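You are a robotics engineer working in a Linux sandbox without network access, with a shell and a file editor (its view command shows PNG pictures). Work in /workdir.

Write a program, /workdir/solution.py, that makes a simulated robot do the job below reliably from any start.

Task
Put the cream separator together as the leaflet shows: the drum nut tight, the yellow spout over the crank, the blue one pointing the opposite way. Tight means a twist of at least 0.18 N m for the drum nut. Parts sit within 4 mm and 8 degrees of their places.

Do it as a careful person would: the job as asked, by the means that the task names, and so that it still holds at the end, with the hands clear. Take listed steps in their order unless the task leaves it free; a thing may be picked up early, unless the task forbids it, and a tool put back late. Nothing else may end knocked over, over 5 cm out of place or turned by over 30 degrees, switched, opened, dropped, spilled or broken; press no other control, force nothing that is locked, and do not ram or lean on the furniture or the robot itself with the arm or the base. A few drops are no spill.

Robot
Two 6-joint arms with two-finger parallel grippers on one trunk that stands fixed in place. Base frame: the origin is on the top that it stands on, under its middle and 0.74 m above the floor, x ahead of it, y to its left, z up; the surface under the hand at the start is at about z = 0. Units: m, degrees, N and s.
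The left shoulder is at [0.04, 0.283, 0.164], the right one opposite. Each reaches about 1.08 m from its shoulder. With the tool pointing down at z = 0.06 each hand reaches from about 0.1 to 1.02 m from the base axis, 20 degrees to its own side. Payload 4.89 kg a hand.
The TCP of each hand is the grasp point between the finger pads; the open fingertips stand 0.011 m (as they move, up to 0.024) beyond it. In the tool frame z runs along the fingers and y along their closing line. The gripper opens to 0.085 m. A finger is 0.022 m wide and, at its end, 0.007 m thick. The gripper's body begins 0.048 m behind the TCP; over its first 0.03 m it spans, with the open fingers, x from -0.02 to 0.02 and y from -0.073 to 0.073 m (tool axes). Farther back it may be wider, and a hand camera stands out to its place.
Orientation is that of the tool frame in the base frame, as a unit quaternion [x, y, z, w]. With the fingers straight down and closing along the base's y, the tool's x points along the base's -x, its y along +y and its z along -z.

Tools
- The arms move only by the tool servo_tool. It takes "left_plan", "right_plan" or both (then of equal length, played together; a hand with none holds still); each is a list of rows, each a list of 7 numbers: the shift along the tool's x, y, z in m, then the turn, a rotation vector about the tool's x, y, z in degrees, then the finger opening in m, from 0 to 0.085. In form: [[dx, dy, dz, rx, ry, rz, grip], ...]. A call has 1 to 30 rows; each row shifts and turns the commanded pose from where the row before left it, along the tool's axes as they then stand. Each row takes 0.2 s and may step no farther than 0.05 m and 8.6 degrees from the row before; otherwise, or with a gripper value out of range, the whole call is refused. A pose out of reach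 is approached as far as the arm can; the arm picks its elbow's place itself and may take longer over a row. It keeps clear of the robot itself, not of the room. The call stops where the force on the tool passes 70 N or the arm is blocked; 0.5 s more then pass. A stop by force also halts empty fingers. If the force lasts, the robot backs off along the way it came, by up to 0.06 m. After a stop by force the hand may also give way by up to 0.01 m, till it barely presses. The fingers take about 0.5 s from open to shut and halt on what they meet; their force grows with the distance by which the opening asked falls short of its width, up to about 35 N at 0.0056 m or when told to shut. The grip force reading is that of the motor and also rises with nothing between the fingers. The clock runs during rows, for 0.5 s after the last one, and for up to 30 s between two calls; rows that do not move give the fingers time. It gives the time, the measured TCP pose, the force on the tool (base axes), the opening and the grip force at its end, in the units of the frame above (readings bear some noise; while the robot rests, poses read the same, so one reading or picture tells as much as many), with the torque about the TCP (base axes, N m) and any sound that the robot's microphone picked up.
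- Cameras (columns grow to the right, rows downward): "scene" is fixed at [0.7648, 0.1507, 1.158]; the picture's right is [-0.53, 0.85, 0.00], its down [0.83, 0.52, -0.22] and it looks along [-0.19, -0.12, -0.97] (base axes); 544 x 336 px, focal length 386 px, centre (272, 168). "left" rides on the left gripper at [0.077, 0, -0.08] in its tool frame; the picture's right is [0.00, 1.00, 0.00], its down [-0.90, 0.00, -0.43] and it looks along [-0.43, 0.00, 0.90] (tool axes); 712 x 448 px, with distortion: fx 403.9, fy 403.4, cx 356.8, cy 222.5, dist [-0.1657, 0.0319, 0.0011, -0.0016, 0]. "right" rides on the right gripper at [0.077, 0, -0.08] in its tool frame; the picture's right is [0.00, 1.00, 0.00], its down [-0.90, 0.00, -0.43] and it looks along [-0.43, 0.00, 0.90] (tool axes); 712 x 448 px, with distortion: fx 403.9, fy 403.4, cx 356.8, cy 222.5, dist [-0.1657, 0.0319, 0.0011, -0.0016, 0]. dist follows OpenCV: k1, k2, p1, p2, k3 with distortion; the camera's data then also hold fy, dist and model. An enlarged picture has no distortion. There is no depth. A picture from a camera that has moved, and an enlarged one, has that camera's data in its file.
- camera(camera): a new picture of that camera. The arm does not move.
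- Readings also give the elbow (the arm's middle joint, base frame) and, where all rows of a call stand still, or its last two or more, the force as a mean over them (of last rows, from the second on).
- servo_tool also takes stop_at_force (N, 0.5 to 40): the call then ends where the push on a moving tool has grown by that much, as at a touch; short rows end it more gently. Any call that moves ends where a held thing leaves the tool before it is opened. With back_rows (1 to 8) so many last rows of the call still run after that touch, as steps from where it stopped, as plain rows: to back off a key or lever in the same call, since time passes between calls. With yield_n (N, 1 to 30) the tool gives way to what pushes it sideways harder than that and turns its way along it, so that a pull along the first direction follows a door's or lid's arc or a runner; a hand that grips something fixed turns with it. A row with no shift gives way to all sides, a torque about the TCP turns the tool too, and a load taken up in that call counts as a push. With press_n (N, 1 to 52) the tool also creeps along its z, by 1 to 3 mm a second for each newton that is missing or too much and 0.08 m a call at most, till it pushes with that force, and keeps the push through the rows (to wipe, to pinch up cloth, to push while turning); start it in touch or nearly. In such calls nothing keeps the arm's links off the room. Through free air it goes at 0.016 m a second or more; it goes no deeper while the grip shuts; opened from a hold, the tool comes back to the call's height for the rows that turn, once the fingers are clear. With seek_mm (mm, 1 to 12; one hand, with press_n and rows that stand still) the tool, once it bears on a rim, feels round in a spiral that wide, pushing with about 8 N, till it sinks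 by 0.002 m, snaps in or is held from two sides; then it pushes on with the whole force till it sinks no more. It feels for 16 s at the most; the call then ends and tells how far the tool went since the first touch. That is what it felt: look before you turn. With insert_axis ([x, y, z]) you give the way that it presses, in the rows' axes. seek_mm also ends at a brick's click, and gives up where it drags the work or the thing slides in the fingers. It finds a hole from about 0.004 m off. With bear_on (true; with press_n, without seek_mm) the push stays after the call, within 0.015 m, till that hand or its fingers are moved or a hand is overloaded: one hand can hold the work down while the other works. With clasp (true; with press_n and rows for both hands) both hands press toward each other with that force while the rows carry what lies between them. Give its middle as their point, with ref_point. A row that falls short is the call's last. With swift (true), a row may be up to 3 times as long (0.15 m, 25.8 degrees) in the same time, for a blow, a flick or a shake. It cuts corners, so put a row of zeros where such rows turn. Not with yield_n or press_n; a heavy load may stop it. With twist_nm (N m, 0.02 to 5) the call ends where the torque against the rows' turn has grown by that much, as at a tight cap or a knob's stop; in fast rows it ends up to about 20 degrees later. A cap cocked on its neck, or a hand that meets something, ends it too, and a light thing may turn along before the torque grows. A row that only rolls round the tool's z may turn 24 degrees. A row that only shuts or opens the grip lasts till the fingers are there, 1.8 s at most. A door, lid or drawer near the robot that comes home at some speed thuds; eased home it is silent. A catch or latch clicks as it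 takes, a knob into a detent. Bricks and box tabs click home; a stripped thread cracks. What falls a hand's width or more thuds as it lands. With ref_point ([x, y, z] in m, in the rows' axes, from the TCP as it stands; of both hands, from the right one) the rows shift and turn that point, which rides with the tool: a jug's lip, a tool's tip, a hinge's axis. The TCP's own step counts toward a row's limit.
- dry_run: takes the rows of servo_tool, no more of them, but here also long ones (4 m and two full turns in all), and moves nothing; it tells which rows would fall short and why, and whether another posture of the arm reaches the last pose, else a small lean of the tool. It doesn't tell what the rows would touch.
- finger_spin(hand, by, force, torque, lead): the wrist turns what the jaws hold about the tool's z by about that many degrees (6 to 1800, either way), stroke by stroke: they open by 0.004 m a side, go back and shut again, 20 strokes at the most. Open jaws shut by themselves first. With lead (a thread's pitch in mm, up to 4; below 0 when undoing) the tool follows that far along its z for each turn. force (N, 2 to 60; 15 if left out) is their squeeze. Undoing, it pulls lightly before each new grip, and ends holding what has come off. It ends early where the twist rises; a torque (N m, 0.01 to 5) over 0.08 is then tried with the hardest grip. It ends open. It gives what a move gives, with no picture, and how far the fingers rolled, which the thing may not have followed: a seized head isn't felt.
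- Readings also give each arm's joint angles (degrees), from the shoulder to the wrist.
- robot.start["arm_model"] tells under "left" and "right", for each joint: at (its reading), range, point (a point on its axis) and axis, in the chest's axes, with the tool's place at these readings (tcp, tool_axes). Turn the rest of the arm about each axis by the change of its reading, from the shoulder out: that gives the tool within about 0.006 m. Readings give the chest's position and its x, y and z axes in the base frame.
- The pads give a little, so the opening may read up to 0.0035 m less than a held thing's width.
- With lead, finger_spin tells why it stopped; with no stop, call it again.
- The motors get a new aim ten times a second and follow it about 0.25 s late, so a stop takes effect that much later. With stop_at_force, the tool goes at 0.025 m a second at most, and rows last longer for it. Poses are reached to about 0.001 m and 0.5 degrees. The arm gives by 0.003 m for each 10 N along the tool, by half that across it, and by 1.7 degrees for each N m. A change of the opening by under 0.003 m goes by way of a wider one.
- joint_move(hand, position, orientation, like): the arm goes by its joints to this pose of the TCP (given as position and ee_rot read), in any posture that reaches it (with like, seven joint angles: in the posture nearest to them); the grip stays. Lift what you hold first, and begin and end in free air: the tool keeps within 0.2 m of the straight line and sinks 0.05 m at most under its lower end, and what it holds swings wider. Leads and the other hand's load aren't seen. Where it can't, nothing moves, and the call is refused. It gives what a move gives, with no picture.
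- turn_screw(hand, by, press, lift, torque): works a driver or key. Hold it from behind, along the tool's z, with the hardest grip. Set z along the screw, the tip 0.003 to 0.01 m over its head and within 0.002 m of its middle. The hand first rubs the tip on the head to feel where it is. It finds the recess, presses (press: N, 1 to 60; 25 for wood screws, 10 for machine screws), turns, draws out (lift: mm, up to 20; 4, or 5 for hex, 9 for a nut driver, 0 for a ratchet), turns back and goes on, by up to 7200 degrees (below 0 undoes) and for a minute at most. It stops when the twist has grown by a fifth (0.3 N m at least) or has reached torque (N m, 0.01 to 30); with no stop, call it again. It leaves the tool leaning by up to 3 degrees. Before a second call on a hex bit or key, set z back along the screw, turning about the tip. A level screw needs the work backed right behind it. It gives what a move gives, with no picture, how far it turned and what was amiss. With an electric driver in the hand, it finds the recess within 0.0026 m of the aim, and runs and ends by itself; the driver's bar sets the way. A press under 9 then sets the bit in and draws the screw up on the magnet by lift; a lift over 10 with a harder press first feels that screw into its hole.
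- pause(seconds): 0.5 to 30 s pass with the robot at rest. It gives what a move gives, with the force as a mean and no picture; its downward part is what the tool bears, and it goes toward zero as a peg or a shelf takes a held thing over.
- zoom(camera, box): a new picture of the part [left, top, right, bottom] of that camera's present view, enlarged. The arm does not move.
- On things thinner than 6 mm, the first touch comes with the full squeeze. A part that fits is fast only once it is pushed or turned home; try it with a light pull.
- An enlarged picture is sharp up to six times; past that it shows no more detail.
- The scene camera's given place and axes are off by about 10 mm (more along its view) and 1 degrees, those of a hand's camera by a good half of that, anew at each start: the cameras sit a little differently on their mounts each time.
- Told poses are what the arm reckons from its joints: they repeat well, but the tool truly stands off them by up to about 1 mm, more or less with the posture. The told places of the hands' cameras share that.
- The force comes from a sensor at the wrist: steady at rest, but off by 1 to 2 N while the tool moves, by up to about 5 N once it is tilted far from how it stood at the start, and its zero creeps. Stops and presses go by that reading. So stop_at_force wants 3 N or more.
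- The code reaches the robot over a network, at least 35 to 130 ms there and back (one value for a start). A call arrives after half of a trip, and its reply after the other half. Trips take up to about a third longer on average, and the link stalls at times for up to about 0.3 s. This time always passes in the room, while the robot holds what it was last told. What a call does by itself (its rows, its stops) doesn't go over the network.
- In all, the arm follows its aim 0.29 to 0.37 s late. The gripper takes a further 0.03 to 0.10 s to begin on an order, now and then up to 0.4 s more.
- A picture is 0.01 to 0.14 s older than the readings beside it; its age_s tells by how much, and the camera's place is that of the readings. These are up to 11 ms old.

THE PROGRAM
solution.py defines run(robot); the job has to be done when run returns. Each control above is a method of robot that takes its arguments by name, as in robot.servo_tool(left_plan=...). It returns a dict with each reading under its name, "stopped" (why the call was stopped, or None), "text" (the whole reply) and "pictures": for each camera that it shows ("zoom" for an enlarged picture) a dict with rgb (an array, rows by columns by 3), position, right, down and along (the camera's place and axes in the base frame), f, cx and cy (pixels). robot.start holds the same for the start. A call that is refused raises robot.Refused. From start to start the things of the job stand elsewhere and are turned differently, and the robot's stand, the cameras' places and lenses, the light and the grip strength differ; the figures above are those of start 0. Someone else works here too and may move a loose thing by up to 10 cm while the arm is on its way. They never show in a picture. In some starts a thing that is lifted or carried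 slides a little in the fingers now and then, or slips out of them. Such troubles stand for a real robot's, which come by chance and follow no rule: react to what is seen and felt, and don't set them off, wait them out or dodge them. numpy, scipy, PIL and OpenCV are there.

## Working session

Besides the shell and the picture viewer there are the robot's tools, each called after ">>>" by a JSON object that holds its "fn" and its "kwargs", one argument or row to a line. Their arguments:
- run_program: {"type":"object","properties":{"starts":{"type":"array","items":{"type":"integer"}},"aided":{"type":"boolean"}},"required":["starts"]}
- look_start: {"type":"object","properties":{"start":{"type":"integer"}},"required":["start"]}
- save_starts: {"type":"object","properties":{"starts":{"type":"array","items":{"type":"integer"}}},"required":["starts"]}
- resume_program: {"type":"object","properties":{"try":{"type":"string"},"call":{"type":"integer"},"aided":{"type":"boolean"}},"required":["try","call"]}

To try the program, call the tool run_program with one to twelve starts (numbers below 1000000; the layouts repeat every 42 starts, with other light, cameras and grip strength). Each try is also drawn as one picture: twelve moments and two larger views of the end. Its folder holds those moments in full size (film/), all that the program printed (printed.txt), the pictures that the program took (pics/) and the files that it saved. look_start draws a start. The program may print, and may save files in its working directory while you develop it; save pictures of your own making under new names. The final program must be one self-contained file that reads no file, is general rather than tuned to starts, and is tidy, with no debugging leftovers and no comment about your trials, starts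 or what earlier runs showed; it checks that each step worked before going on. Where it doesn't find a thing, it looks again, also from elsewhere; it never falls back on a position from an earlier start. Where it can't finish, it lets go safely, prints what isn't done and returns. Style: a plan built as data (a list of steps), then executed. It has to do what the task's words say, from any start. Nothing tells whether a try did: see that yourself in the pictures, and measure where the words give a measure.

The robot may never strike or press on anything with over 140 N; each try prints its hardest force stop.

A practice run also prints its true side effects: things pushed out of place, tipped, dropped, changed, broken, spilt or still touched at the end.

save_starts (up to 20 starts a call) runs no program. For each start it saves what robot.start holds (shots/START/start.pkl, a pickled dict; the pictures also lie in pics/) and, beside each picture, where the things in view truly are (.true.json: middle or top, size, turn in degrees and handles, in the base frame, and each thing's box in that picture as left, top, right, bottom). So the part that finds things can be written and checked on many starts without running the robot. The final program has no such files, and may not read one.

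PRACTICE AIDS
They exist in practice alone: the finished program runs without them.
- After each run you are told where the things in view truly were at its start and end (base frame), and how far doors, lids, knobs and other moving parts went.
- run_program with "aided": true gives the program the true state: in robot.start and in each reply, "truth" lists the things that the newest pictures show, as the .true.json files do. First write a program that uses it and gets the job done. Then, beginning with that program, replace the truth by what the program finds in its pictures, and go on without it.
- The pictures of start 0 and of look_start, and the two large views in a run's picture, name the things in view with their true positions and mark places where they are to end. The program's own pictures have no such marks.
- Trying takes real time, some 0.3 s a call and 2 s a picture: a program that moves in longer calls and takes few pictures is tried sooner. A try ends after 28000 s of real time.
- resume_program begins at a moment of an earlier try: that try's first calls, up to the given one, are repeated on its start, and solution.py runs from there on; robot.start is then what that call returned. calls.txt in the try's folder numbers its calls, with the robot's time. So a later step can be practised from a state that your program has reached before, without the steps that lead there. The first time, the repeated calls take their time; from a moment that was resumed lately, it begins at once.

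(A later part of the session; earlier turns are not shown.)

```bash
    def shape(self):
        return next(shape for kind, shape in SHAPES.items() if kind in self.part)

    def __str__(self):
        return f"{self.action.replace('_', ' ')} {self.part}".strip()


CRANK = Step("fit", "crank", "shaft", (53, 0, 58.2), 45, 17.5, slack=5.5, force=7, search=3, attitude=(90, 180),
             turns=(0, 90, -90), most_lean=180)
PLAN = [
    Step("survey"),
    Step("make_room"),
    Step("fit", "drum base", "stand", (0, 0, 99.5), 45, 14, most_lean=0, joint="square"),
    *[Step("fit", f"disc {n + 1}", "drum base", (0, 0, 24 + 4.7 * n), 95 - 5 * n, 43.5 - 5 * n, release=2.5)
      for n in range(4)],
    Step("fit", "hood", "drum base", (0, 0, 24.5), 95, 20),
    Step("fit", "nut", "drum base", (0, 0, 68.5), 40, 12.5, release=12, slack=2.5, most_lean=0, joint="thread"),
    Step("fit", "blue spout", "stand", (0, 0, 100), 95, 6, attitude=(0, 180), turns=(0,)),
    Step("lay_ready", "crank"),
    Step("fit", "yellow spout", "blue spout", (0, 0, 32.2), 65, 6, turns=(0,)),
    Step("fit", "chamber", "yellow spout", (0, 0, 32.2), 45, 6),
    Step("fit", "float", "chamber", (0, 0, 25), 50, 14, release=2.5),
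    Step("fit", "bowl", "chamber", (0, 0, 50.4), 35, 6),
    CRANK,
    Step("inspect"),
]
CLOSING = [Step("empty_hands"), Step("put_leaflet_back"), Step("stand_clear")]
FITS = [step for step in PLAN if step.action == "fit"]

SEARCH_ORDER = ("bowl", "spout", "chamber", "hood", "drum base", "disc", "float", "crank", "nut")
SURVEY_BOXES, WHOLE_PICTURE = ([0, 0, 440, 277], [272, 0, 712, 277]), [0, 0, 712, 448]
THREAD_PITCH, NUT_TORQUE = 2.0, 0.28
LEAFLET_THICKNESS = 3 * MM
MOST_ATTEMPTS = 9


# ---------------------------------------------------------------- finding things

class Scout:
    """Both arms as bearers of cameras. One of them, `arm`, works at a time while the other is parked."""

    def __init__(self, robot):
        self.bench, readings = Bench(), dict(robot.start)
        self.arms = [Arm(robot, hand, readings, self.bench) for hand in HANDS]
        self.arm = self.arms[0]
        self.parts = {step.part: Thing(step.part, step.shape) for step in FITS}
        self.bench.loose = list(self.parts.values())
        self.stand = Thing("stand", SHAPES["stand"])
        self.leaflet_home = None

    def park(self, arm, drawn_back=False):
        """Out to the side if the leaflet leaves room for that, else drawn back with the camera toward the leaflet."""
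        place, leaflet = shift([0.45, 0.52 * arm.side, 0.40]) @ DOWN, self.bench.leaflet
        if drawn_back or leaflet.pose is None or arm.brushes([place], leaflet, 0.01):
            place = shift([0.28, 0.28 * arm.side, 0.42]) @ turn(Z, -90 * arm.side) @ DOWN
        if np.linalg.norm((arm.pose - place)[:3, 3]) > 0.02:
            try:
                arm.travel(place, WIDE_OPEN)
            except Setback:
                arm.escape(place)

    def use(self, arm):
        self.park(self.arms[1 - self.arms.index(arm)])
        self.arm = arm
        return arm

    def overview(self, arm, aside=0.0):
        views = []
        for ahead in (0.40, 0.61):
            poses = (shift([x, (0.25 + aside) * arm.side, 0.39]) @ DOWN for x in np.arange(ahead, 0.3, -0.02))
            if (pose := next((pose for pose in poses if arm.fits([pose], WIDE_OPEN, 0.03)), None)) is not None:
                self.use(arm).travel(pose, WIDE_OPEN)
                views += [arm.snap(region) for region in SURVEY_BOXES]
        return views

    def look_round(self, arm, target, points, margin, distance=0.235):
        """Pictures of points around a target, from three sides."""
        for yaw, slant in ((-80, 38), (0, 22), (80, 32)):
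            poses = (arm.viewpoint(target, yaw * arm.side, distance + more, slant) for more in np.arange(0, 0.2, 0.03))
            if (pose := next((pose for pose in poses if arm.fits([pose], WIDE_OPEN, 0.025)), None)) is not None:
                self.use(arm).travel(pose, WIDE_OPEN)
                yield arm.look(points, margin)

    def find_stand(self, arm):
        """Finds the stand with one hand's camera and calibrates that camera on it; gives the pictures."""
        for aside in (0.0, -0.08, 0.06):
            views = self.overview(arm, aside)
            guesses = [self.stand.at(shift([x, y, BOARD_TOP])) for x in (0.42, 0.54, 0.66) for y in (-0.12, 0, 0.12)]
            self.stand.pose = best_of(guesses, views, 0.06, 4 * MM).pose
            self.bench.tower = [self.stand]
            views += self.look_round(arm, carry(self.stand.pose, 0.1 * Z), self.stand.skin, 0.025)
            score = calibrate(arm.camera, self.stand, [view for view in views if view.shows(self.stand.middle)])
            note("calibrated", arm.hand, round(score, 2), self.stand)  #DEV
            if score > 0.45:
                return views
        raise Setback("the stand is nowhere to be seen")

    def orient_stand(self, views):
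        """The square spindle gives the stand's turn up to a quarter, the crank shaft tells which quarter."""
        def evidence(kind, yaw):
            ratio, shown = likeness(Thing(kind, SHAPES[kind], self.stand.pose @ turn(Z, yaw)), views, [self.stand])
            return (ratio - FAINT) * shown

        square_yaw = max(range(0, 90, 3), key=lambda yaw: evidence("spindle", yaw))
        yaws = [square_yaw + quarter + more for quarter in range(0, 360, 90) for more in range(-4, 5)]
        note("quarters", np.array([max(evidence("shaft", yaw) for yaw in yaws[k:k + 9]) for k in range(0, 36, 9)]))  #DEV
        self.stand.pose = self.stand.pose @ turn(Z, max(yaws, key=lambda yaw: evidence("shaft", yaw)))
        self.bench.tower += [Thing(kind, SHAPES[kind], self.stand.pose) for kind in ("spindle", "shaft")]
        fit(self.bench.tower, views, self.stand.pose, (0.05, 0.05, 2), (0.5, 0.5, 0.2), reaches=(1, 0.7, 0.4))

    def find_leaflet(self):
        """Draws both arms back and looks at the leaflet from there."""
        for arm in sorted(self.arms, key=lambda arm: arm is not self.arm):
            self.park(arm, drawn_back=True)
        views = [arm.snap(WHOLE_PICTURE) for arm in self.arms]
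        return any(self.bench.find_leaflet(views, shift([0.32, aside, 0]), 0.08) for aside in (-0.06, 0.08, -0.2, 0.2))

    def survey(self, _):
        right, left = (self.find_stand(arm) for arm in self.arms[::-1])
        self.orient_stand([view for view in right + left if view.shows(self.stand.middle)])
        if self.find_leaflet():
            self.leaflet_home = self.bench.leaflet.pose
        views = right[:4] + left[:4]
        self.bench.find_board(views)
        note("stand", self.stand, "board", self.bench.board)  #DEV
        for part in sorted(self.parts.values(), key=lambda part: SEARCH_ORDER.index(part.kind)):
            if self.bench.search(part, views) and part.kind == "disc" and part.pose[2, 3] > BOARD_TOP + PEG_LIFT / 2:
                self.bench.fixtures.append(Thing("peg", PEG, shift([*part.pose[:2, 3], BOARD_TOP])))

    def refind_tower(self):
        """Looks for the separator anew, and moves what is known of it to where it is."""
        top = [thing for thing in self.bench.tower if thing.shape.radius > 0.06][-1]
        views = [view for arm in self.arms for view in self.overview(arm)]
        top_there = scan(top, views, 0.12, 3 * MM)[1]
        for thing in self.bench.tower:
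            thing.pose = shift(carry(top_there.pose, 0 * Z) - carry(top.pose, 0 * Z)) @ thing.pose if thing is not top else thing.pose
        top.pose = top_there.pose
        views = list(self.look_round(self.arm, top.middle, np.vstack([top.skin, self.stand.skin]), 0.02))
        fit(self.bench.tower, views, self.stand.pose, (0.05, 0.05, 3), (3, 3, 0.3), reaches=(4, 2.5, 1.5, 0.8, 0.4))
        if top is self.stand:
            self.bench.tower, rest = [self.stand], self.bench.tower[3:]
            self.orient_stand(views)
            self.bench.tower += rest

    def look_for(self, part, seat):
        """Looks for a part from one place after another: near where it was last known, then everywhere."""
        def on_table(**where):
            return any(self.bench.search(part, views, fallen=fallen, **where) for fallen in (False, True))

        def on_tower():
            skin = part.at(seat).skin
            return self.bench.search_tower(part, seat, list(self.look_round(self.arm, skin.mean(0), skin, 0.04)))

        hint, part.hint, views = part.hint, None, []
        near_tower = hint is not None and hint[2] > 0.06 and np.linalg.norm((hint - self.stand.middle)[:2]) < 0.15
        if near_tower and on_tower():
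            return
        if hint is not None:
            spot = np.array([*hint[:2], 0.03])
            arm = self.arm if self.arm.side * spot[1] > -0.1 else self.arms[int(spot[1] < 0)]
            for view in self.look_round(arm, spot, spot[None], 0.14, distance=0.33):
                views.append(view)
                if len(views) > 1 and on_table(near=spot, reach=0.13):
                    return
        for aside in (0.0, 0.1, -0.12):
            views += [view for arm in self.arms for view in self.overview(arm, aside)]
            if on_table() or not aside and not near_tower and on_tower():
                return
        raise Setback(f"the {part.name} is nowhere to be seen")

    def confirm(self, part, views):
        """Refits a loose part, which the last of the pictures has to show about where it was."""
        others = self.bench.things(but=part)
        guess = scan(part, views[-1:], 6 * MM, 1 * MM, others)[1]
        self.bench.polish(guess, views, others)
        note("glance", part.name, round(likeness(guess, views[-1:], others)[0], 2), delta(part.pose, guess.pose))  #DEV
        if likeness(guess, views[-1:], others)[0] < SURE:
            raise Setback(f"the {part.name} is not where it was")
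        part.pose = guess.pose

    def refit_load(self, view):
        """Finds how the load now sits in the fingers; gives it in the base frame."""
        arm, others = self.arm, self.bench.things()
        expected, trials = arm.load.at(arm.pose @ arm.load.pose), []
        pads = arm.pose @ shift(0.012 * Z)
        for slide, angles in ((2, [0]), (12, range(-36, 37, 3))):
            guess = best_of([expected.turned(pads[:3, 1], angle, pads[:3, 3]) for angle in angles], [view], slide * MM,
                            1 * MM, others, axes=(pads[:3, 0], pads[:3, 2]))
            fit([guess], [view], pads, (1.5, 4, 1.5), (1.5, 1.5, 1), others, reaches=(2, 1.5, 1, 0.6, 0.4))
            trials.append((likeness(guess, [view], others)[0] - 0.05 * len(trials), guess))
            if trials[-1][0] > 0.55:
                break
        score, held = max(trials, key=lambda trial: trial[0])
        note("load", held.name, np.array([t[0] for t in trials]), delta(arm.load.pose, inverse(arm.pose) @ held.pose, tool=True))  #DEV
        if score < 0.2:
            raise Setback(f"the {held.name} doesn't show as it should in the fingers")
        arm.load.pose = inverse(arm.pose) @ held.pose
        return held

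    def refit_tower(self, view, carrier, part):
        """Lines the separator up with a picture: all of it, then the part that is to carry the next one."""
        tower = self.bench.tower
        before = carrier.pose  #DEV
        fit(tower, [view], self.stand.pose, (0.05, 0.05, 0.5), (1.5, 1.5, 0.4), [part], reaches=(2.5, 1.5, 0.8, 0.4))
        if carrier in self.parts.values():
            fit([carrier], [view], carrier.pose, (0.4, 0.4, 0.1), (0.4, 0.4, 0.2), [*tower, part], reaches=(1, 0.6, 0.4))
        seen = np.array([likeness(thing, [view], [*tower, part]) for thing in tower])
        note("tower", carrier.name, seen[tower.index(carrier)], "all %.2f of %.2f" % (seen[:, 0] @ seen[:, 1] / (seen[:, 1].sum() + 1e-6), seen[:, 1].sum()), delta(before, carrier.pose))  #DEV
        self.tower_lost = seen[:, 1].sum() > 0.3 and seen[:, 0] @ seen[:, 1] < FAINT * seen[:, 1].sum()
        if self.tower_lost:
            raise Setback("the separator is not where it was")


# ---------------------------------------------------------------- doing the job

class Job(Scout):
    """The actions of the plan."""

    def __init__(self, robot):
        super().__init__(robot)
        self.tower_lost = self.nut_tight = False

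    # ------------------------------------------------------------ the leaflet

    def slide_leaflet(self, place):
        """Pinches the leaflet's top edge and slides it to a place."""
        leaflet = self.bench.leaflet
        for _ in range(4):
            off = inverse(place) @ leaflet.pose
            if np.linalg.norm(off[:3, 3]) < 0.012 and np.linalg.norm(rotation_vector(off)) < 3:
                return
            for arm in sorted(self.arms, key=lambda arm: arm is not self.arm):
                self.park(arm, drawn_back=True)
            arm = self.arm = self.arms[int(leaflet.pose[1, 3] + place[1, 3] > 0)]
            grip = LEAFLET_LEAN @ shift([-LEAFLET_THICKNESS / 2, 0.07 * arm.side, 0.299]) @ turn(Z, -90 * arm.side) @ DOWN
            try:
                arm.travel(leaflet.pose @ grip @ shift(-HOVER * Z), 0.06)
                if not self.bench.find_leaflet([arm.snap(WHOLE_PICTURE)], leaflet.pose, 0.012) or arm.feel(leaflet.pose @ grip):
                    raise Setback("the leaflet is not where it was")
                arm.grip(leaflet, LEAFLET_THICKNESS)
                arm.move(place @ grip, pace=0.012)
                leaflet.pose = arm.pose @ arm.load.pose
                arm.let_go()
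                arm.withdraw()
                if not self.bench.find_leaflet([arm.snap(WHOLE_PICTURE)], leaflet.pose, 0.012):
                    raise Setback("the leaflet is not where it was put")
            except Setback as setback:
                print(f"Setback: {setback}.")
                note("SETBACK", setback)  #DEV
                arm.let_go()
                arm.withdraw()
                self.find_leaflet()
        raise Setback("the leaflet could not be moved")

    def make_room(self, _):
        """Slides the leaflet to the middle, between the upper arms."""
        if self.leaflet_home is not None:
            self.slide_leaflet(self.bench.place_for_leaflet(0.0))

    def make_way(self, arm, poses):
        """Slides the leaflet aside if the upper arm would brush it in any of these poses."""
        leaflet = self.bench.leaflet
        if arm.brushes(poses, leaflet, 5 * MM):
            for aside in (0.0, 0.04, 0.08, 0.12):
                place = self.bench.place_for_leaflet(-arm.side * aside)
                if not arm.brushes(poses, leaflet.at(place), 0.02):
                    break
            self.slide_leaflet(place)

    def put_leaflet_back(self, _):
        if self.leaflet_home is not None:
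            self.slide_leaflet(self.leaflet_home)

    # ------------------------------------------------------------ taking and putting down

    def take(self, part, move, way_in=0.0):
        """Goes to a part, looking twice on the way, and grips it."""
        ends = [move.source @ move.grip, move.goal @ move.grip, move.goal @ shift(way_in * Z) @ move.grip]
        self.make_way(move.arm, ends + [end @ shift(-HOVER * Z) for end in ends])
        arm, part.pose = self.use(move.arm), move.source
        arm.travel(part.pose @ move.grip @ shift(-HOVER * Z), move.hold.opening)
        views = [arm.look(part.skin, 0.015)]
        self.confirm(part, views)
        arm.move(part.pose @ move.grip @ shift(-(HOVER - 0.015) * Z))
        if arm.feel(part.pose @ move.grip, slow_at=(0,)):
            raise Setback(f"the fingers met something on their way to the {part.name}")
        self.confirm(part, views + [arm.look(part.skin, 0.01)])
        if np.linalg.norm((part.pose @ move.grip - arm.pose)[:3, 3]) > 0.7 * MM:
            arm.feel(part.pose @ move.grip, slow_at=(0,))
        arm.grip(part, move.hold.width * MM)
        note("gripped", part.name, round(arm.gap * 1000, 1))  #DEV
        part.pose = None

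    def lift(self):
        self.arm.move(shift(0.04 * Z) @ self.arm.pose, pace=0.015)

    def release(self, part):
        part.pose = self.arm.pose @ self.arm.load.pose
        self.arm.let_go()
        self.arm.withdraw()

    def put_down(self, part, goal):
        arm = self.arm
        arm.travel(shift(0.03 * Z) @ goal @ inverse(arm.load.pose))
        with suppress(Setback):
            self.refit_load(arm.look(carry(arm.pose, arm.load.skin), 0.012))
        if arm.room(goal @ inverse(arm.load.pose), arm.spread) > 0:
            arm.move(shift(0.03 * Z) @ goal @ inverse(arm.load.pose))
        arm.feel(shift(-0.036 * Z) @ arm.pose, slow_at=(0, 6 * MM))
        self.release(part)
        self.confirm(part, [arm.look(part.skin, 0.015)])

    def transfer(self, part, move):
        self.take(part, move)
        self.lift()
        self.put_down(part, move.goal)

    def empty_hands(self, _=None):
        """Whatever the working hand holds is put down on a free place, or else lowered until it rests and let go."""
        arm = self.arm
        with suppress(Setback):
            arm.call("pause", seconds=0.5)
            if arm.load:
                part, grip = self.parts[arm.load.name], inverse(arm.load.pose)
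                for attitudes in (USUAL.get(part.kind, UPRIGHT), FALLEN[part.kind][::-1]):
                    for _, place in ranked(arm, self.bench.free_places(part, attitudes), grip):
                        if arm.room(place @ grip, arm.spread) > 0 and not arm.brushes([place @ grip], self.bench.leaflet):
                            return self.put_down(part, place)
        if arm.opening == 0:
            arm.load = None
            if arm.gap > 1.2 * MM:
                arm.feel(shift(-arm.pose[2, 3] * Z) @ arm.pose)
            arm.let_go()
        if arm.fits([arm.pose @ shift(-HOVER * Z)], arm.gap, 0.0):
            arm.withdraw()

    def persist(self, step, attempt):
        """Makes attempts at a step until it is done. After a setback the hand is emptied and the part looked for."""
        part = self.parts[step.part]
        planner = Planner(self.arms, self.bench, part)
        for _ in range(MOST_ATTEMPTS):
            if part.pose is None:
                self.look_for(part, self.seat(step))
            try:
                if attempt(step, part, planner):
                    return
            except Setback as setback:
                print(f"Setback: {setback}.")
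                note("SETBACK", setback)  #DEV
                planner.failed += planner.chosen
                hint = self.arm.pose[:3, 3] if part.pose is None else part.middle
                held = self.arm.load is not None
                part.pose = None
                self.empty_hands()
                part.hint = self.arm.pose[:3, 3] * [1, 1, 0] if held and not self.arm.load else hint
                if self.tower_lost:
                    self.refind_tower()
                    self.tower_lost = False
        raise Setback(f"the {part.name} could not be brought to its place")

    # ------------------------------------------------------------ fitting a part

    def seat(self, step):
        """The pose of a step's part in its seat, upright with the stand and centred where it enters."""
        rotation = (self.stand.pose @ turn(Y, step.attitude[0]) @ turn(Z, step.attitude[1]))[:3, :3]
        out = rotation[:, 2] * step.entry * MM
        entry = carry(self.bench.named(step.on).pose, np.array(step.seat) * MM + self.stand.pose[:3, :3].T @ out)
        return frame(rotation, entry - out)

    def seats(self, step):
        seat = self.seat(step) @ shift(step.release * MM * Z)
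        return [(4.0 if yaw and step.turns != ANY_TURN else 0.0, seat @ turn(Z, yaw)) for yaw in step.turns]

    def misfit(self, step, part):
        """How far (mm) and by what angle a part is off its seat."""
        off = inverse(self.seat(step)) @ part.pose
        angles = [tilt_of(off)] if is_round(part) else [np.linalg.norm(rotation_vector(turn(Z, -yaw) @ off)) for yaw in step.turns]
        return np.linalg.norm(off[:3, 3]) / MM, min(angles)

    def in_seat(self, step, part):
        distance, angle = self.misfit(step, part)
        return distance < 3.3 and angle < 6

    def look_at_seat(self, step, part):
        carrier = self.bench.named(step.on).skin
        return self.arm.look(np.vstack([part.skin, carrier[carry(inverse(self.seat(step)), carrier)[:, 2] > -0.02]]), 0.008)

    def tool_at(self, seat, out):
        return seat @ shift(out * MM * Z) @ inverse(self.arm.load.pose)

    def aim(self, step, spin):
        """Looks at the load and its seat and lines them up; gives the seat."""
        arm = self.arm
        for _ in range(3):
            view = self.look_at_seat(step, arm.load.at(arm.pose @ arm.load.pose))
            self.refit_tower(view, self.bench.named(step.on), self.refit_load(view))
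            seat = self.seat(step) @ spin
            off_axis = np.hypot(*arm.load.middle[:2]) > 1.5 * MM or tilt_of(DOWN @ arm.load.pose) > 4
            if arm.room(self.tool_at(seat, step.release), arm.gap) < -1.5 * MM or step.joint == "thread" and off_axis:
                raise Setback(f"the {step.part} has shifted too far in the fingers")
            change = inverse(arm.pose) @ self.tool_at(seat, step.start)
            arm.move(self.tool_at(seat, step.start))
            if np.linalg.norm(change[:3, 3]) < 5 * MM and np.linalg.norm(rotation_vector(change)) < 5:
                break
        return seat

    def push_in(self, step, seat):
        """Feels the load toward a seat; gives how far out (mm) it stays."""
        arm = self.arm
        goal = step.release if step.release and step.joint != "thread" else step.release - step.slack
        stopped = arm.feel(self.tool_at(seat, goal), step.force, slow_at=(0, (step.release - goal) * MM, (step.entry - goal) * MM))
        note("push", step.part, bool(stopped), "out %.1f" % ((inverse(seat) @ arm.pose @ arm.load.pose)[2, 3] / MM), arm.readings[f"{arm.hand}_contact_force"])  #DEV
        return (inverse(seat) @ arm.pose @ arm.load.pose)[2, 3] / MM

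    def insert(self, step, spin):
        """Aims and pushes; where that misses, feels around for the seat: in turns for a square, else in shifts."""
        arm = self.arm
        arm.travel(self.tool_at(self.seat(step) @ spin, step.start))
        for reach in (0, 1.5, step.search):
            seat, back = self.aim(step, spin), step.entry + 3
            trials = [shift(offset) for offset in sorted(lattice(reach * MM, 1.5 * MM), key=np.linalg.norm)]
            if step.joint == "square":
                trials = [turn(Z, yaw + 2 * reach) for yaw in range(-45, 45, 9)]
            for trial in trials:
                if len(trials) > 1 and (trial is not trials[0] or step.joint == "square"):
                    arm.move(self.tool_at(seat @ trial, back))
                out = self.push_in(step, seat @ trial)
                if out < step.release + step.slack:
                    return
                back = max(step.entry, out) + 3
                arm.move(self.tool_at(seat @ trial, back), pace=0.012)
            arm.move(self.tool_at(seat, step.start), pace=0.012)
        raise Setback(f"the {step.part} won't go into its seat")

    def tighten(self, part):
        arm = self.arm
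        part.pose, arm.load, arm.opening = arm.pose @ arm.load.pose, None, arm.spread
        for _ in range(5):
            stopped = arm.call("finger_spin", hand=arm.hand, by=1800, force=25, torque=NUT_TORQUE, lead=THREAD_PITCH)
            note("spin", arm.readings["fingers rolled"], arm.pose[:3, 3] * 1000)  #DEV
            if stopped:
                self.nut_tight = "torque asked for" in stopped
                break
        if not self.nut_tight:
            raise Setback("the nut turns without getting tight")
        arm.let_go()
        arm.withdraw()

    def check_seat(self, step, part):
        """Looks where a part that was let go in its seat has come to rest."""
        part.pose = frame(part.pose[:3, :3], self.seat(step)[:3, 3]) if not is_round(part) else self.seat(step)
        view = self.look_at_seat(step, part)
        self.refit_tower(view, self.bench.named(step.on), part)
        fit([part], [view], part.pose, (1.5, 1.5, 0.05 if is_round(part) else 3), (1.5, 1.5, 1.5), self.bench.tower,
            reaches=(2.5, 1.5, 1, 0.6, 0.4))
        note("seated", part.name, round(likeness(part, [view], self.bench.tower)[0], 2), delta(np.eye(4), inverse(self.seat(step)) @ part.pose))  #DEV
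        if likeness(part, [view], self.bench.tower)[0] < SURE or not self.in_seat(step, part):
            raise Setback(f"the {part.name} doesn't show in its seat")

    def try_to_fit(self, step, part, planner):
        """One move toward a part's seat; tells whether it is in."""
        if self.in_seat(step, part) and (step.joint != "thread" or self.nut_tight):
            return True
        move = planner.decide(self.seats(step), stages_for(part), step)
        if not move.final:
            self.transfer(part, move)
            return False
        off = inverse(self.seat(step)) @ part.pose
        on_thread = step.joint == "thread" and np.hypot(*off[:2, 3]) < 2 * MM and abs(off[2, 3]) < (step.entry + 1.5) * MM
        self.take(part, move, step.start * MM)
        if not on_thread:
            self.lift()
            self.insert(step, frame((inverse(self.seat(step)) @ move.goal)[:3, :3]))
        if step.joint == "thread":
            self.nut_tight = False
            self.tighten(part)
        else:
            self.release(part)
        self.check_seat(step, part)
        return True

    def fit(self, step):
        self.persist(step, self.try_to_fit)
        self.bench.loose.remove(self.parts[step.part])
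        self.bench.tower.append(self.parts[step.part])

    # ------------------------------------------------------------ the crank, and the end

    @contextmanager
    def as_if_complete(self):
        """For a moment, the bench is taken to be as it will be when only the crank is left."""
        bench, tower, loose = self.bench, self.bench.tower, self.bench.loose
        bench.tower, bench.loose = list(tower), []
        for step in FITS:
            if self.parts[step.part] in loose and step is not CRANK:
                bench.tower.append(self.parts[step.part].at(self.seat(step)))
        try:
            yield
        finally:
            bench.tower, bench.loose = tower, loose

    def try_to_lay_ready(self, step, part, planner):
        places = [(-2 * REGRIP, part.pose), *self.bench.free_places(part, as_it_lies(part))]
        places += [(REGRIP, pose) for _, pose in self.bench.free_places(part, PROPPED)]
        with self.as_if_complete():
            source = planner.choose(places, self.seats(step), step).source
        if source is None or source is part.pose:
            return True
        self.transfer(part, planner.decide([(0.0, source)], (as_it_lies(part),)))
        return False

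    def lay_ready(self, _):
        """Moves the crank to where one move can fit it later, when the separator is too tall to reach over."""
        self.persist(CRANK, self.try_to_lay_ready)

    def inspect(self, _):
        """Looks the finished separator over from three sides."""
        tower = self.bench.tower
        points = np.vstack([thing.skin for thing in tower])
        views = list(self.look_round(self.arm, points.mean(0), points, 0.01, distance=0.36))
        fit(tower, views, self.stand.pose, (0.05, 0.05, 0.5), (1.5, 1.5, 1), reaches=(2.5, 1.5, 0.8))
        for step in FITS:
            part = self.parts[step.part]
            score, shown = likeness(part, views, tower)
            note("inspect", part.name, round(score, 2), round(shown, 2)) if shown > .3 else 0  #DEV
            if shown > 0.6 and score < FAINT:
                raise Setback(f"the {part.name} no longer shows in its seat")

    def stand_clear(self, _):
        for arm in sorted(self.arms, key=lambda arm: arm is not self.arm):
            self.park(arm, drawn_back=True)


def run(robot):
    job, not_done = Job(robot), []
    for steps in (PLAN, *([step] for step in CLOSING)):
        steps = dev_start(robot, job, steps)  #DEV
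        for number, step in enumerate(steps):
            dev_checkpoint(robot, job, step)  #DEV
            try:
                getattr(job, step.action)(step)
            except Setback as setback:
                not_done.append(f"{', '.join(map(str, steps[number:]))} ({setback})")
                break
    print(f"Not done: {'; '.join(not_done)}." if not_done else "The cream separator is put together.")
E
python3 - <<'E'
def sub(p,old,new):
    s=open(p).read(); assert s.count(old)==1,(p,old,s.count(old)); open(p,'w').write(s.replace(old,new))
p='/workdir/dev/src/5_grips.py'
sub(p,"self.arms, self.bench, self.part, self.failed = arms, bench, part, []","self.arms, self.bench, self.part = arms, bench, part\n        self.chosen, self.failed = [], []")
open(p,'a').write('''
    def decide(self, goals, stages, step=None):
        move = self.next_move(goals, stages, step)
        if not move.arm:
            raise Setback(f"no hand can get hold of the {self.part.name}")
        note("move", self.part.name, move.final, move.arm.hand, round(move.cost, 2), "d", move.grip[:3, 2].round(2), "to", desc(move.goal))  #DEV
        self.chosen = [move]
        return move
''')
p='/workdir/dev/rec.py'
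s=open(p).read()
a=s.index("def _state(job)"); b=s.index("_run = run")
s=s[:a]+'''def _state(job):
    b = job.bench; T = lambda L: [(t.name, t.kind, None if t.pose is None else t.pose.copy()) for t in L]
    return dict(board=b.board.pose.copy(), fixtures=T(b.fixtures), tower=T(b.tower), loose=T(b.loose), arm=job.arm.hand, home=job.leaflet_home, tight=job.nut_tight,
                arms=[(a.camera.mount.copy(), a.opening, a.load and T([a.load])[0]) for a in job.arms])
def _restore(job, s):
    b = job.bench; b.board.pose = s['board']; b.leaflet.pose = s['fixtures'][0][2]; job.leaflet_home = s['home']; job.nut_tight = s['tight']
    b.fixtures = [b.leaflet] + [Thing(n, PEG, p) for n, k, p in s['fixtures'][1:]]
    def get(n, k, p):
        t = job.stand if n == 'stand' else job.parts.get(n) or Thing(n, SHAPES[k]); t.pose = p; return t
    b.tower = [get(*t) for t in s['tower']]; b.loose = [get(*t) for t in s['loose']]
    for a, (m, o, l) in zip(job.arms, s['arms']):
        a.camera.mount = m; a.opening = a.spread = o
        if a.hand == s['arm']: job.arm = a
def dev_start(robot, job, steps):
    robot.job = job
    if steps is not PLAN: return steps
    if RESUME:
        _restore(job, _pickle.load(open(f'/workdir/runs/{RESUME[0]}/states.pkl', 'rb'))[RESUME[1]]); steps = steps[[str(t) for t in steps].index(RESUME[1]):]
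    if ONLY: steps = [t for t in steps if str(t) in ONLY or t.action in ('survey', 'make_room')]
    return steps
def dev_checkpoint(robot, job, step):
    robot.states[str(step)] = _state(job); note('==== STEP', step)
'''+s[b:]
open(p,'w').write(s)
E
cat > dev/p1b.py <<'E'
# offline: whole plan on true layouts (planner + routes, no pictures)
exec(open('/workdir/dev/p1.py').read().split("if __name__")[0])
class Sim(Job):
    def slide_leaflet(s,place): s.o+=' LEAF(%.2f,%.2f)'%tuple(place[:2,3]); s.bench.leaflet.pose=place
    def go(s,arm,pose): arm.readings[arm.hand+'_position']=pose[:3,3]; arm.readings[arm.hand+'_ee_rot']=Rotation.from_matrix(pose[:3,:3]).as_quat()
    def take(s,part,move,way_in=0.):
        ends = [move.source @ move.grip, move.goal @ move.grip, move.goal @ shift(way_in * Z) @ move.grip]
        s.make_way(move.arm, ends + [end @ shift(-HOVER * Z) for end in ends])
        arm=s.use(move.arm); part.pose=move.source; arm.travel(part.pose@move.grip@shift(-HOVER*Z),move.hold.opening); s.go(arm,part.pose@move.grip)
        arm.readings[arm.hand+'_finger_gap']=move.hold.width*MM; arm.load=part.at(inverse(move.grip)); part.pose=None; arm.spread=move.hold.opening
        if move.cost>2 or not move.final or part.kind=='crank': s.o+=' %s%s:%s%.1f d%s'%('' if move.final else '>',part.name.split()[0],arm.hand[0],move.cost,move.grip[:3,2].round(1))+(' up%.1f z%.1f'%(move.goal[2,0],move.goal[2,2]) if part.kind=='crank' else '')
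    def put_down(s,part,goal):
        s.arm.travel(shift(.03*Z)@goal@inverse(s.arm.load.pose)); s.go(s.arm,goal@inverse(s.arm.load.pose)); s.release(part)
    def insert(s,step,spin):
        s.arm.travel(s.tool_at(s.seat(step)@spin,step.start)); s.go(s.arm,s.tool_at(s.seat(step)@spin,step.release))
    def tighten(s,part): s.release(part); s.nut_tight=True
    def check_seat(s,step,part): part.pose=part.pose@shift(-step.release*MM*Z)
    def empty_hands(s,_=None): raise RuntimeError('setback')
def run_along(a,curves,pace=0): job.go(a,curves[-1](1)); a.readings[a.hand+'_finger_gap']=a.opening if not a.load else a.gap
Arm.run_along=run_along
def sf(a,o): a.opening=o; a.readings[a.hand+'_finger_gap']=o
Arm.set_fingers=sf
def esc(a,goal): job.o+=' ESCAPE'; job.go(a,goal)
Arm.escape=esc
Job=Sim
for arg in sys.argv[1:]:
    st=int(arg.split(':')[0]); job=setup(st); job.o=''; t0=time.time(); job.leaflet_home=job.bench.leaflet.pose
    if ':' in arg:
        job.stand.pose=shift(job.stand.pose[:3,3])@turn(Z,float(arg.split(':')[1]))
        for t in job.bench.tower: t.pose=job.stand.pose
    job.stand_clear(0)
    try:
        for step in PLAN[1:-1]: getattr(job,step.action)(step)
        job.stand_clear(0)
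    except Exception as e: job.o+=' FAIL %s %r'%(step,e)
    print(arg,'yaw %.0f'%np.degrees(np.arctan2(*job.stand.pose[1::-1,0])),job.o,'%.0fs'%(time.time()-t0),flush=True)
E
export OMP_NUM_THREADS=1; python3 dev/p1b.py 0 1 2 3 4 5 6 7 8 9 > /tmp/o1 2>&1 & python3 dev/p1b.py 10 11 12 13 14 15 16 17 18 19 > /tmp/o2 2>&1; wait; cat /tmp/o1 /tmp/o2
```

```text
0 yaw 89  LEAF(0.33,0.00) >crank:l4.8 d[-0. -1. -0.] up0.0 z0.0 crank:l6.5 d[-0.  -0.8 -0.6] up-0.0 z0.0 55s
Setback: the right arm has no clear way.
1 yaw -90  LEAF(0.32,0.00) LEAF(0.32,0.08) ESCAPE FAIL lay ready crank RuntimeError('setback') 29s
Setback: the left arm has no clear way.
2 yaw 91  LEAF(0.31,0.00) crank:l0.5 d[-0.  -1.  -0.2] up0.0 z0.0 LEAF(0.31,-0.04) crank:l3.6 d[-0. -1.  0.] up1.0 z0.0 FAIL fit crank RuntimeError('setback') 35s
Setback: the left arm has no clear way.
3 yaw 89  LEAF(0.37,0.00) LEAF(0.37,-0.08) FAIL fit crank RuntimeError('setback') 29s
4 yaw -23  LEAF(0.36,0.00) crank:r0.1 d[-0. -1.  0.] up0.0 z0.0 crank:r4.3 d[-0.  -0.6 -0.8] up1.0 z0.0 40s
5 yaw -9  LEAF(0.32,0.00) LEAF(0.32,-0.08) ESCAPE crank:l7.6 d[-0.  -0.8 -0.6] up-0.0 z0.0 37s
6 yaw 90  LEAF(0.30,0.00) >crank:l4.9 d[-0. -1.  0.] up0.0 z0.0 crank:l6.5 d[-0.  -0.8 -0.6] up-0.0 z0.0 54s
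Setback: the right arm has no clear way.
7 yaw 90  LEAF(0.30,0.00) LEAF(0.26,0.04) crank:r0.7 d[-0. -1. -0.] up0.0 z0.0 crank:r3.9 d[-0.  -0.9  0.5] up1.0 z0.0 FAIL fit crank RuntimeError('setback') 36s
8 yaw -2  LEAF(0.31,0.00) LEAF(0.32,0.04) crank:r4.0 d[-0.  -0.9 -0.3] up1.0 z0.0 23s
Setback: the right arm has no clear way.
9 yaw 89  LEAF(0.36,0.00) FAIL fit nut RuntimeError('setback') 3s
10 yaw -5  LEAF(0.35,0.00) LEAF(0.35,0.04) crank:r4.1 d[-0.  -0.9 -0.3] up1.0 z0.0 22s
Setback: the left arm has no clear way.
11 yaw 92  LEAF(0.31,0.00) LEAF(0.31,-0.08) ESCAPE FAIL fit crank RuntimeError('setback') 43s
Setback: no hand can get hold of the crank.
12 yaw 90  LEAF(0.36,0.00) FAIL lay ready crank RuntimeError('setback') 20s
13 yaw 6  LEAF(0.36,0.00) crank:r3.0 d[-0.  -1.  -0.2] up1.0 z0.0 17s
Setback: no hand can get hold of the crank.
14 yaw -106  LEAF(0.36,0.00) FAIL lay ready crank RuntimeError('setback') 25s
Setback: no hand can get hold of the crank.
15 yaw 89  LEAF(0.36,0.00) FAIL lay ready crank RuntimeError('setback') 20s
Setback: the right arm has no clear way.
16 yaw 89  LEAF(0.37,0.00) >crank:l5.0 d[-0. -1.  0.] up0.0 z0.0 LEAF(0.37,0.08) crank:r6.5 d[-0.  -0.9  0.5] up1.0 z0.0 FAIL fit crank RuntimeError('setback') 46s
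Setback: the left arm has no clear way.
17 yaw 90  LEAF(0.36,0.00) >crank:l4.7 d[-0. -1. -0.] up0.0 z0.0 >crank:l6.3 d[-0.  -0.8 -0.6] up-0.4 z0.9 FAIL fit crank RuntimeError('setback') 50s
18 yaw 90  LEAF(0.36,0.00) >crank:l5.1 d[-0. -1.  0.] up0.0 z0.0 crank:l6.5 d[-0.  -0.8 -0.6] up-0.0 z0.0 46s
Setback: the right arm has no clear way.
19 yaw 99  LEAF(0.32,0.00) FAIL fit nut RuntimeError('setback') 3s
```

```bash
cd /workdir; wc -l dev/src/*; cat dev/build.sh; ls runs | tail -20
```

```text
   87 dev/src/0_head.py
  213 dev/src/1_parts.py
  236 dev/src/2_vision.py
  198 dev/src/3_bench.py
  259 dev/src/4_arm.py
  142 dev/src/5_grips.py
  569 dev/src/6_job.py
 1704 total
#!/bin/bash
# build.sh [final] | build.sh dev "ONLY list" "RESUME tuple"
cd /workdir
python3 - "$@" <<'P'
import sys,glob
src='\n\n\n'.join(open(f).read().strip('\n') for f in sorted(glob.glob('dev/src/*.py')))+'\n'
a=sys.argv[1:]+['','','']
if a[0]=='final':
    src=''.join(l for l in src.splitlines(True) if '#DEV' not in l)
else:
    src+=open('dev/rec.py').read()+'ONLY = %s\nRESUME = %s\n'%(a[1] or None,a[2] or None)
open('solution.py','w').write(src)
P
002_start0
004_start0
005_start0
006_start0
007_start13
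007_start3
007_start4
007_start9
008_start16
008_start3
009_start2
009_start4
010_start4
010_start9
011_start16
011_start3
012_start16
012_start3
```

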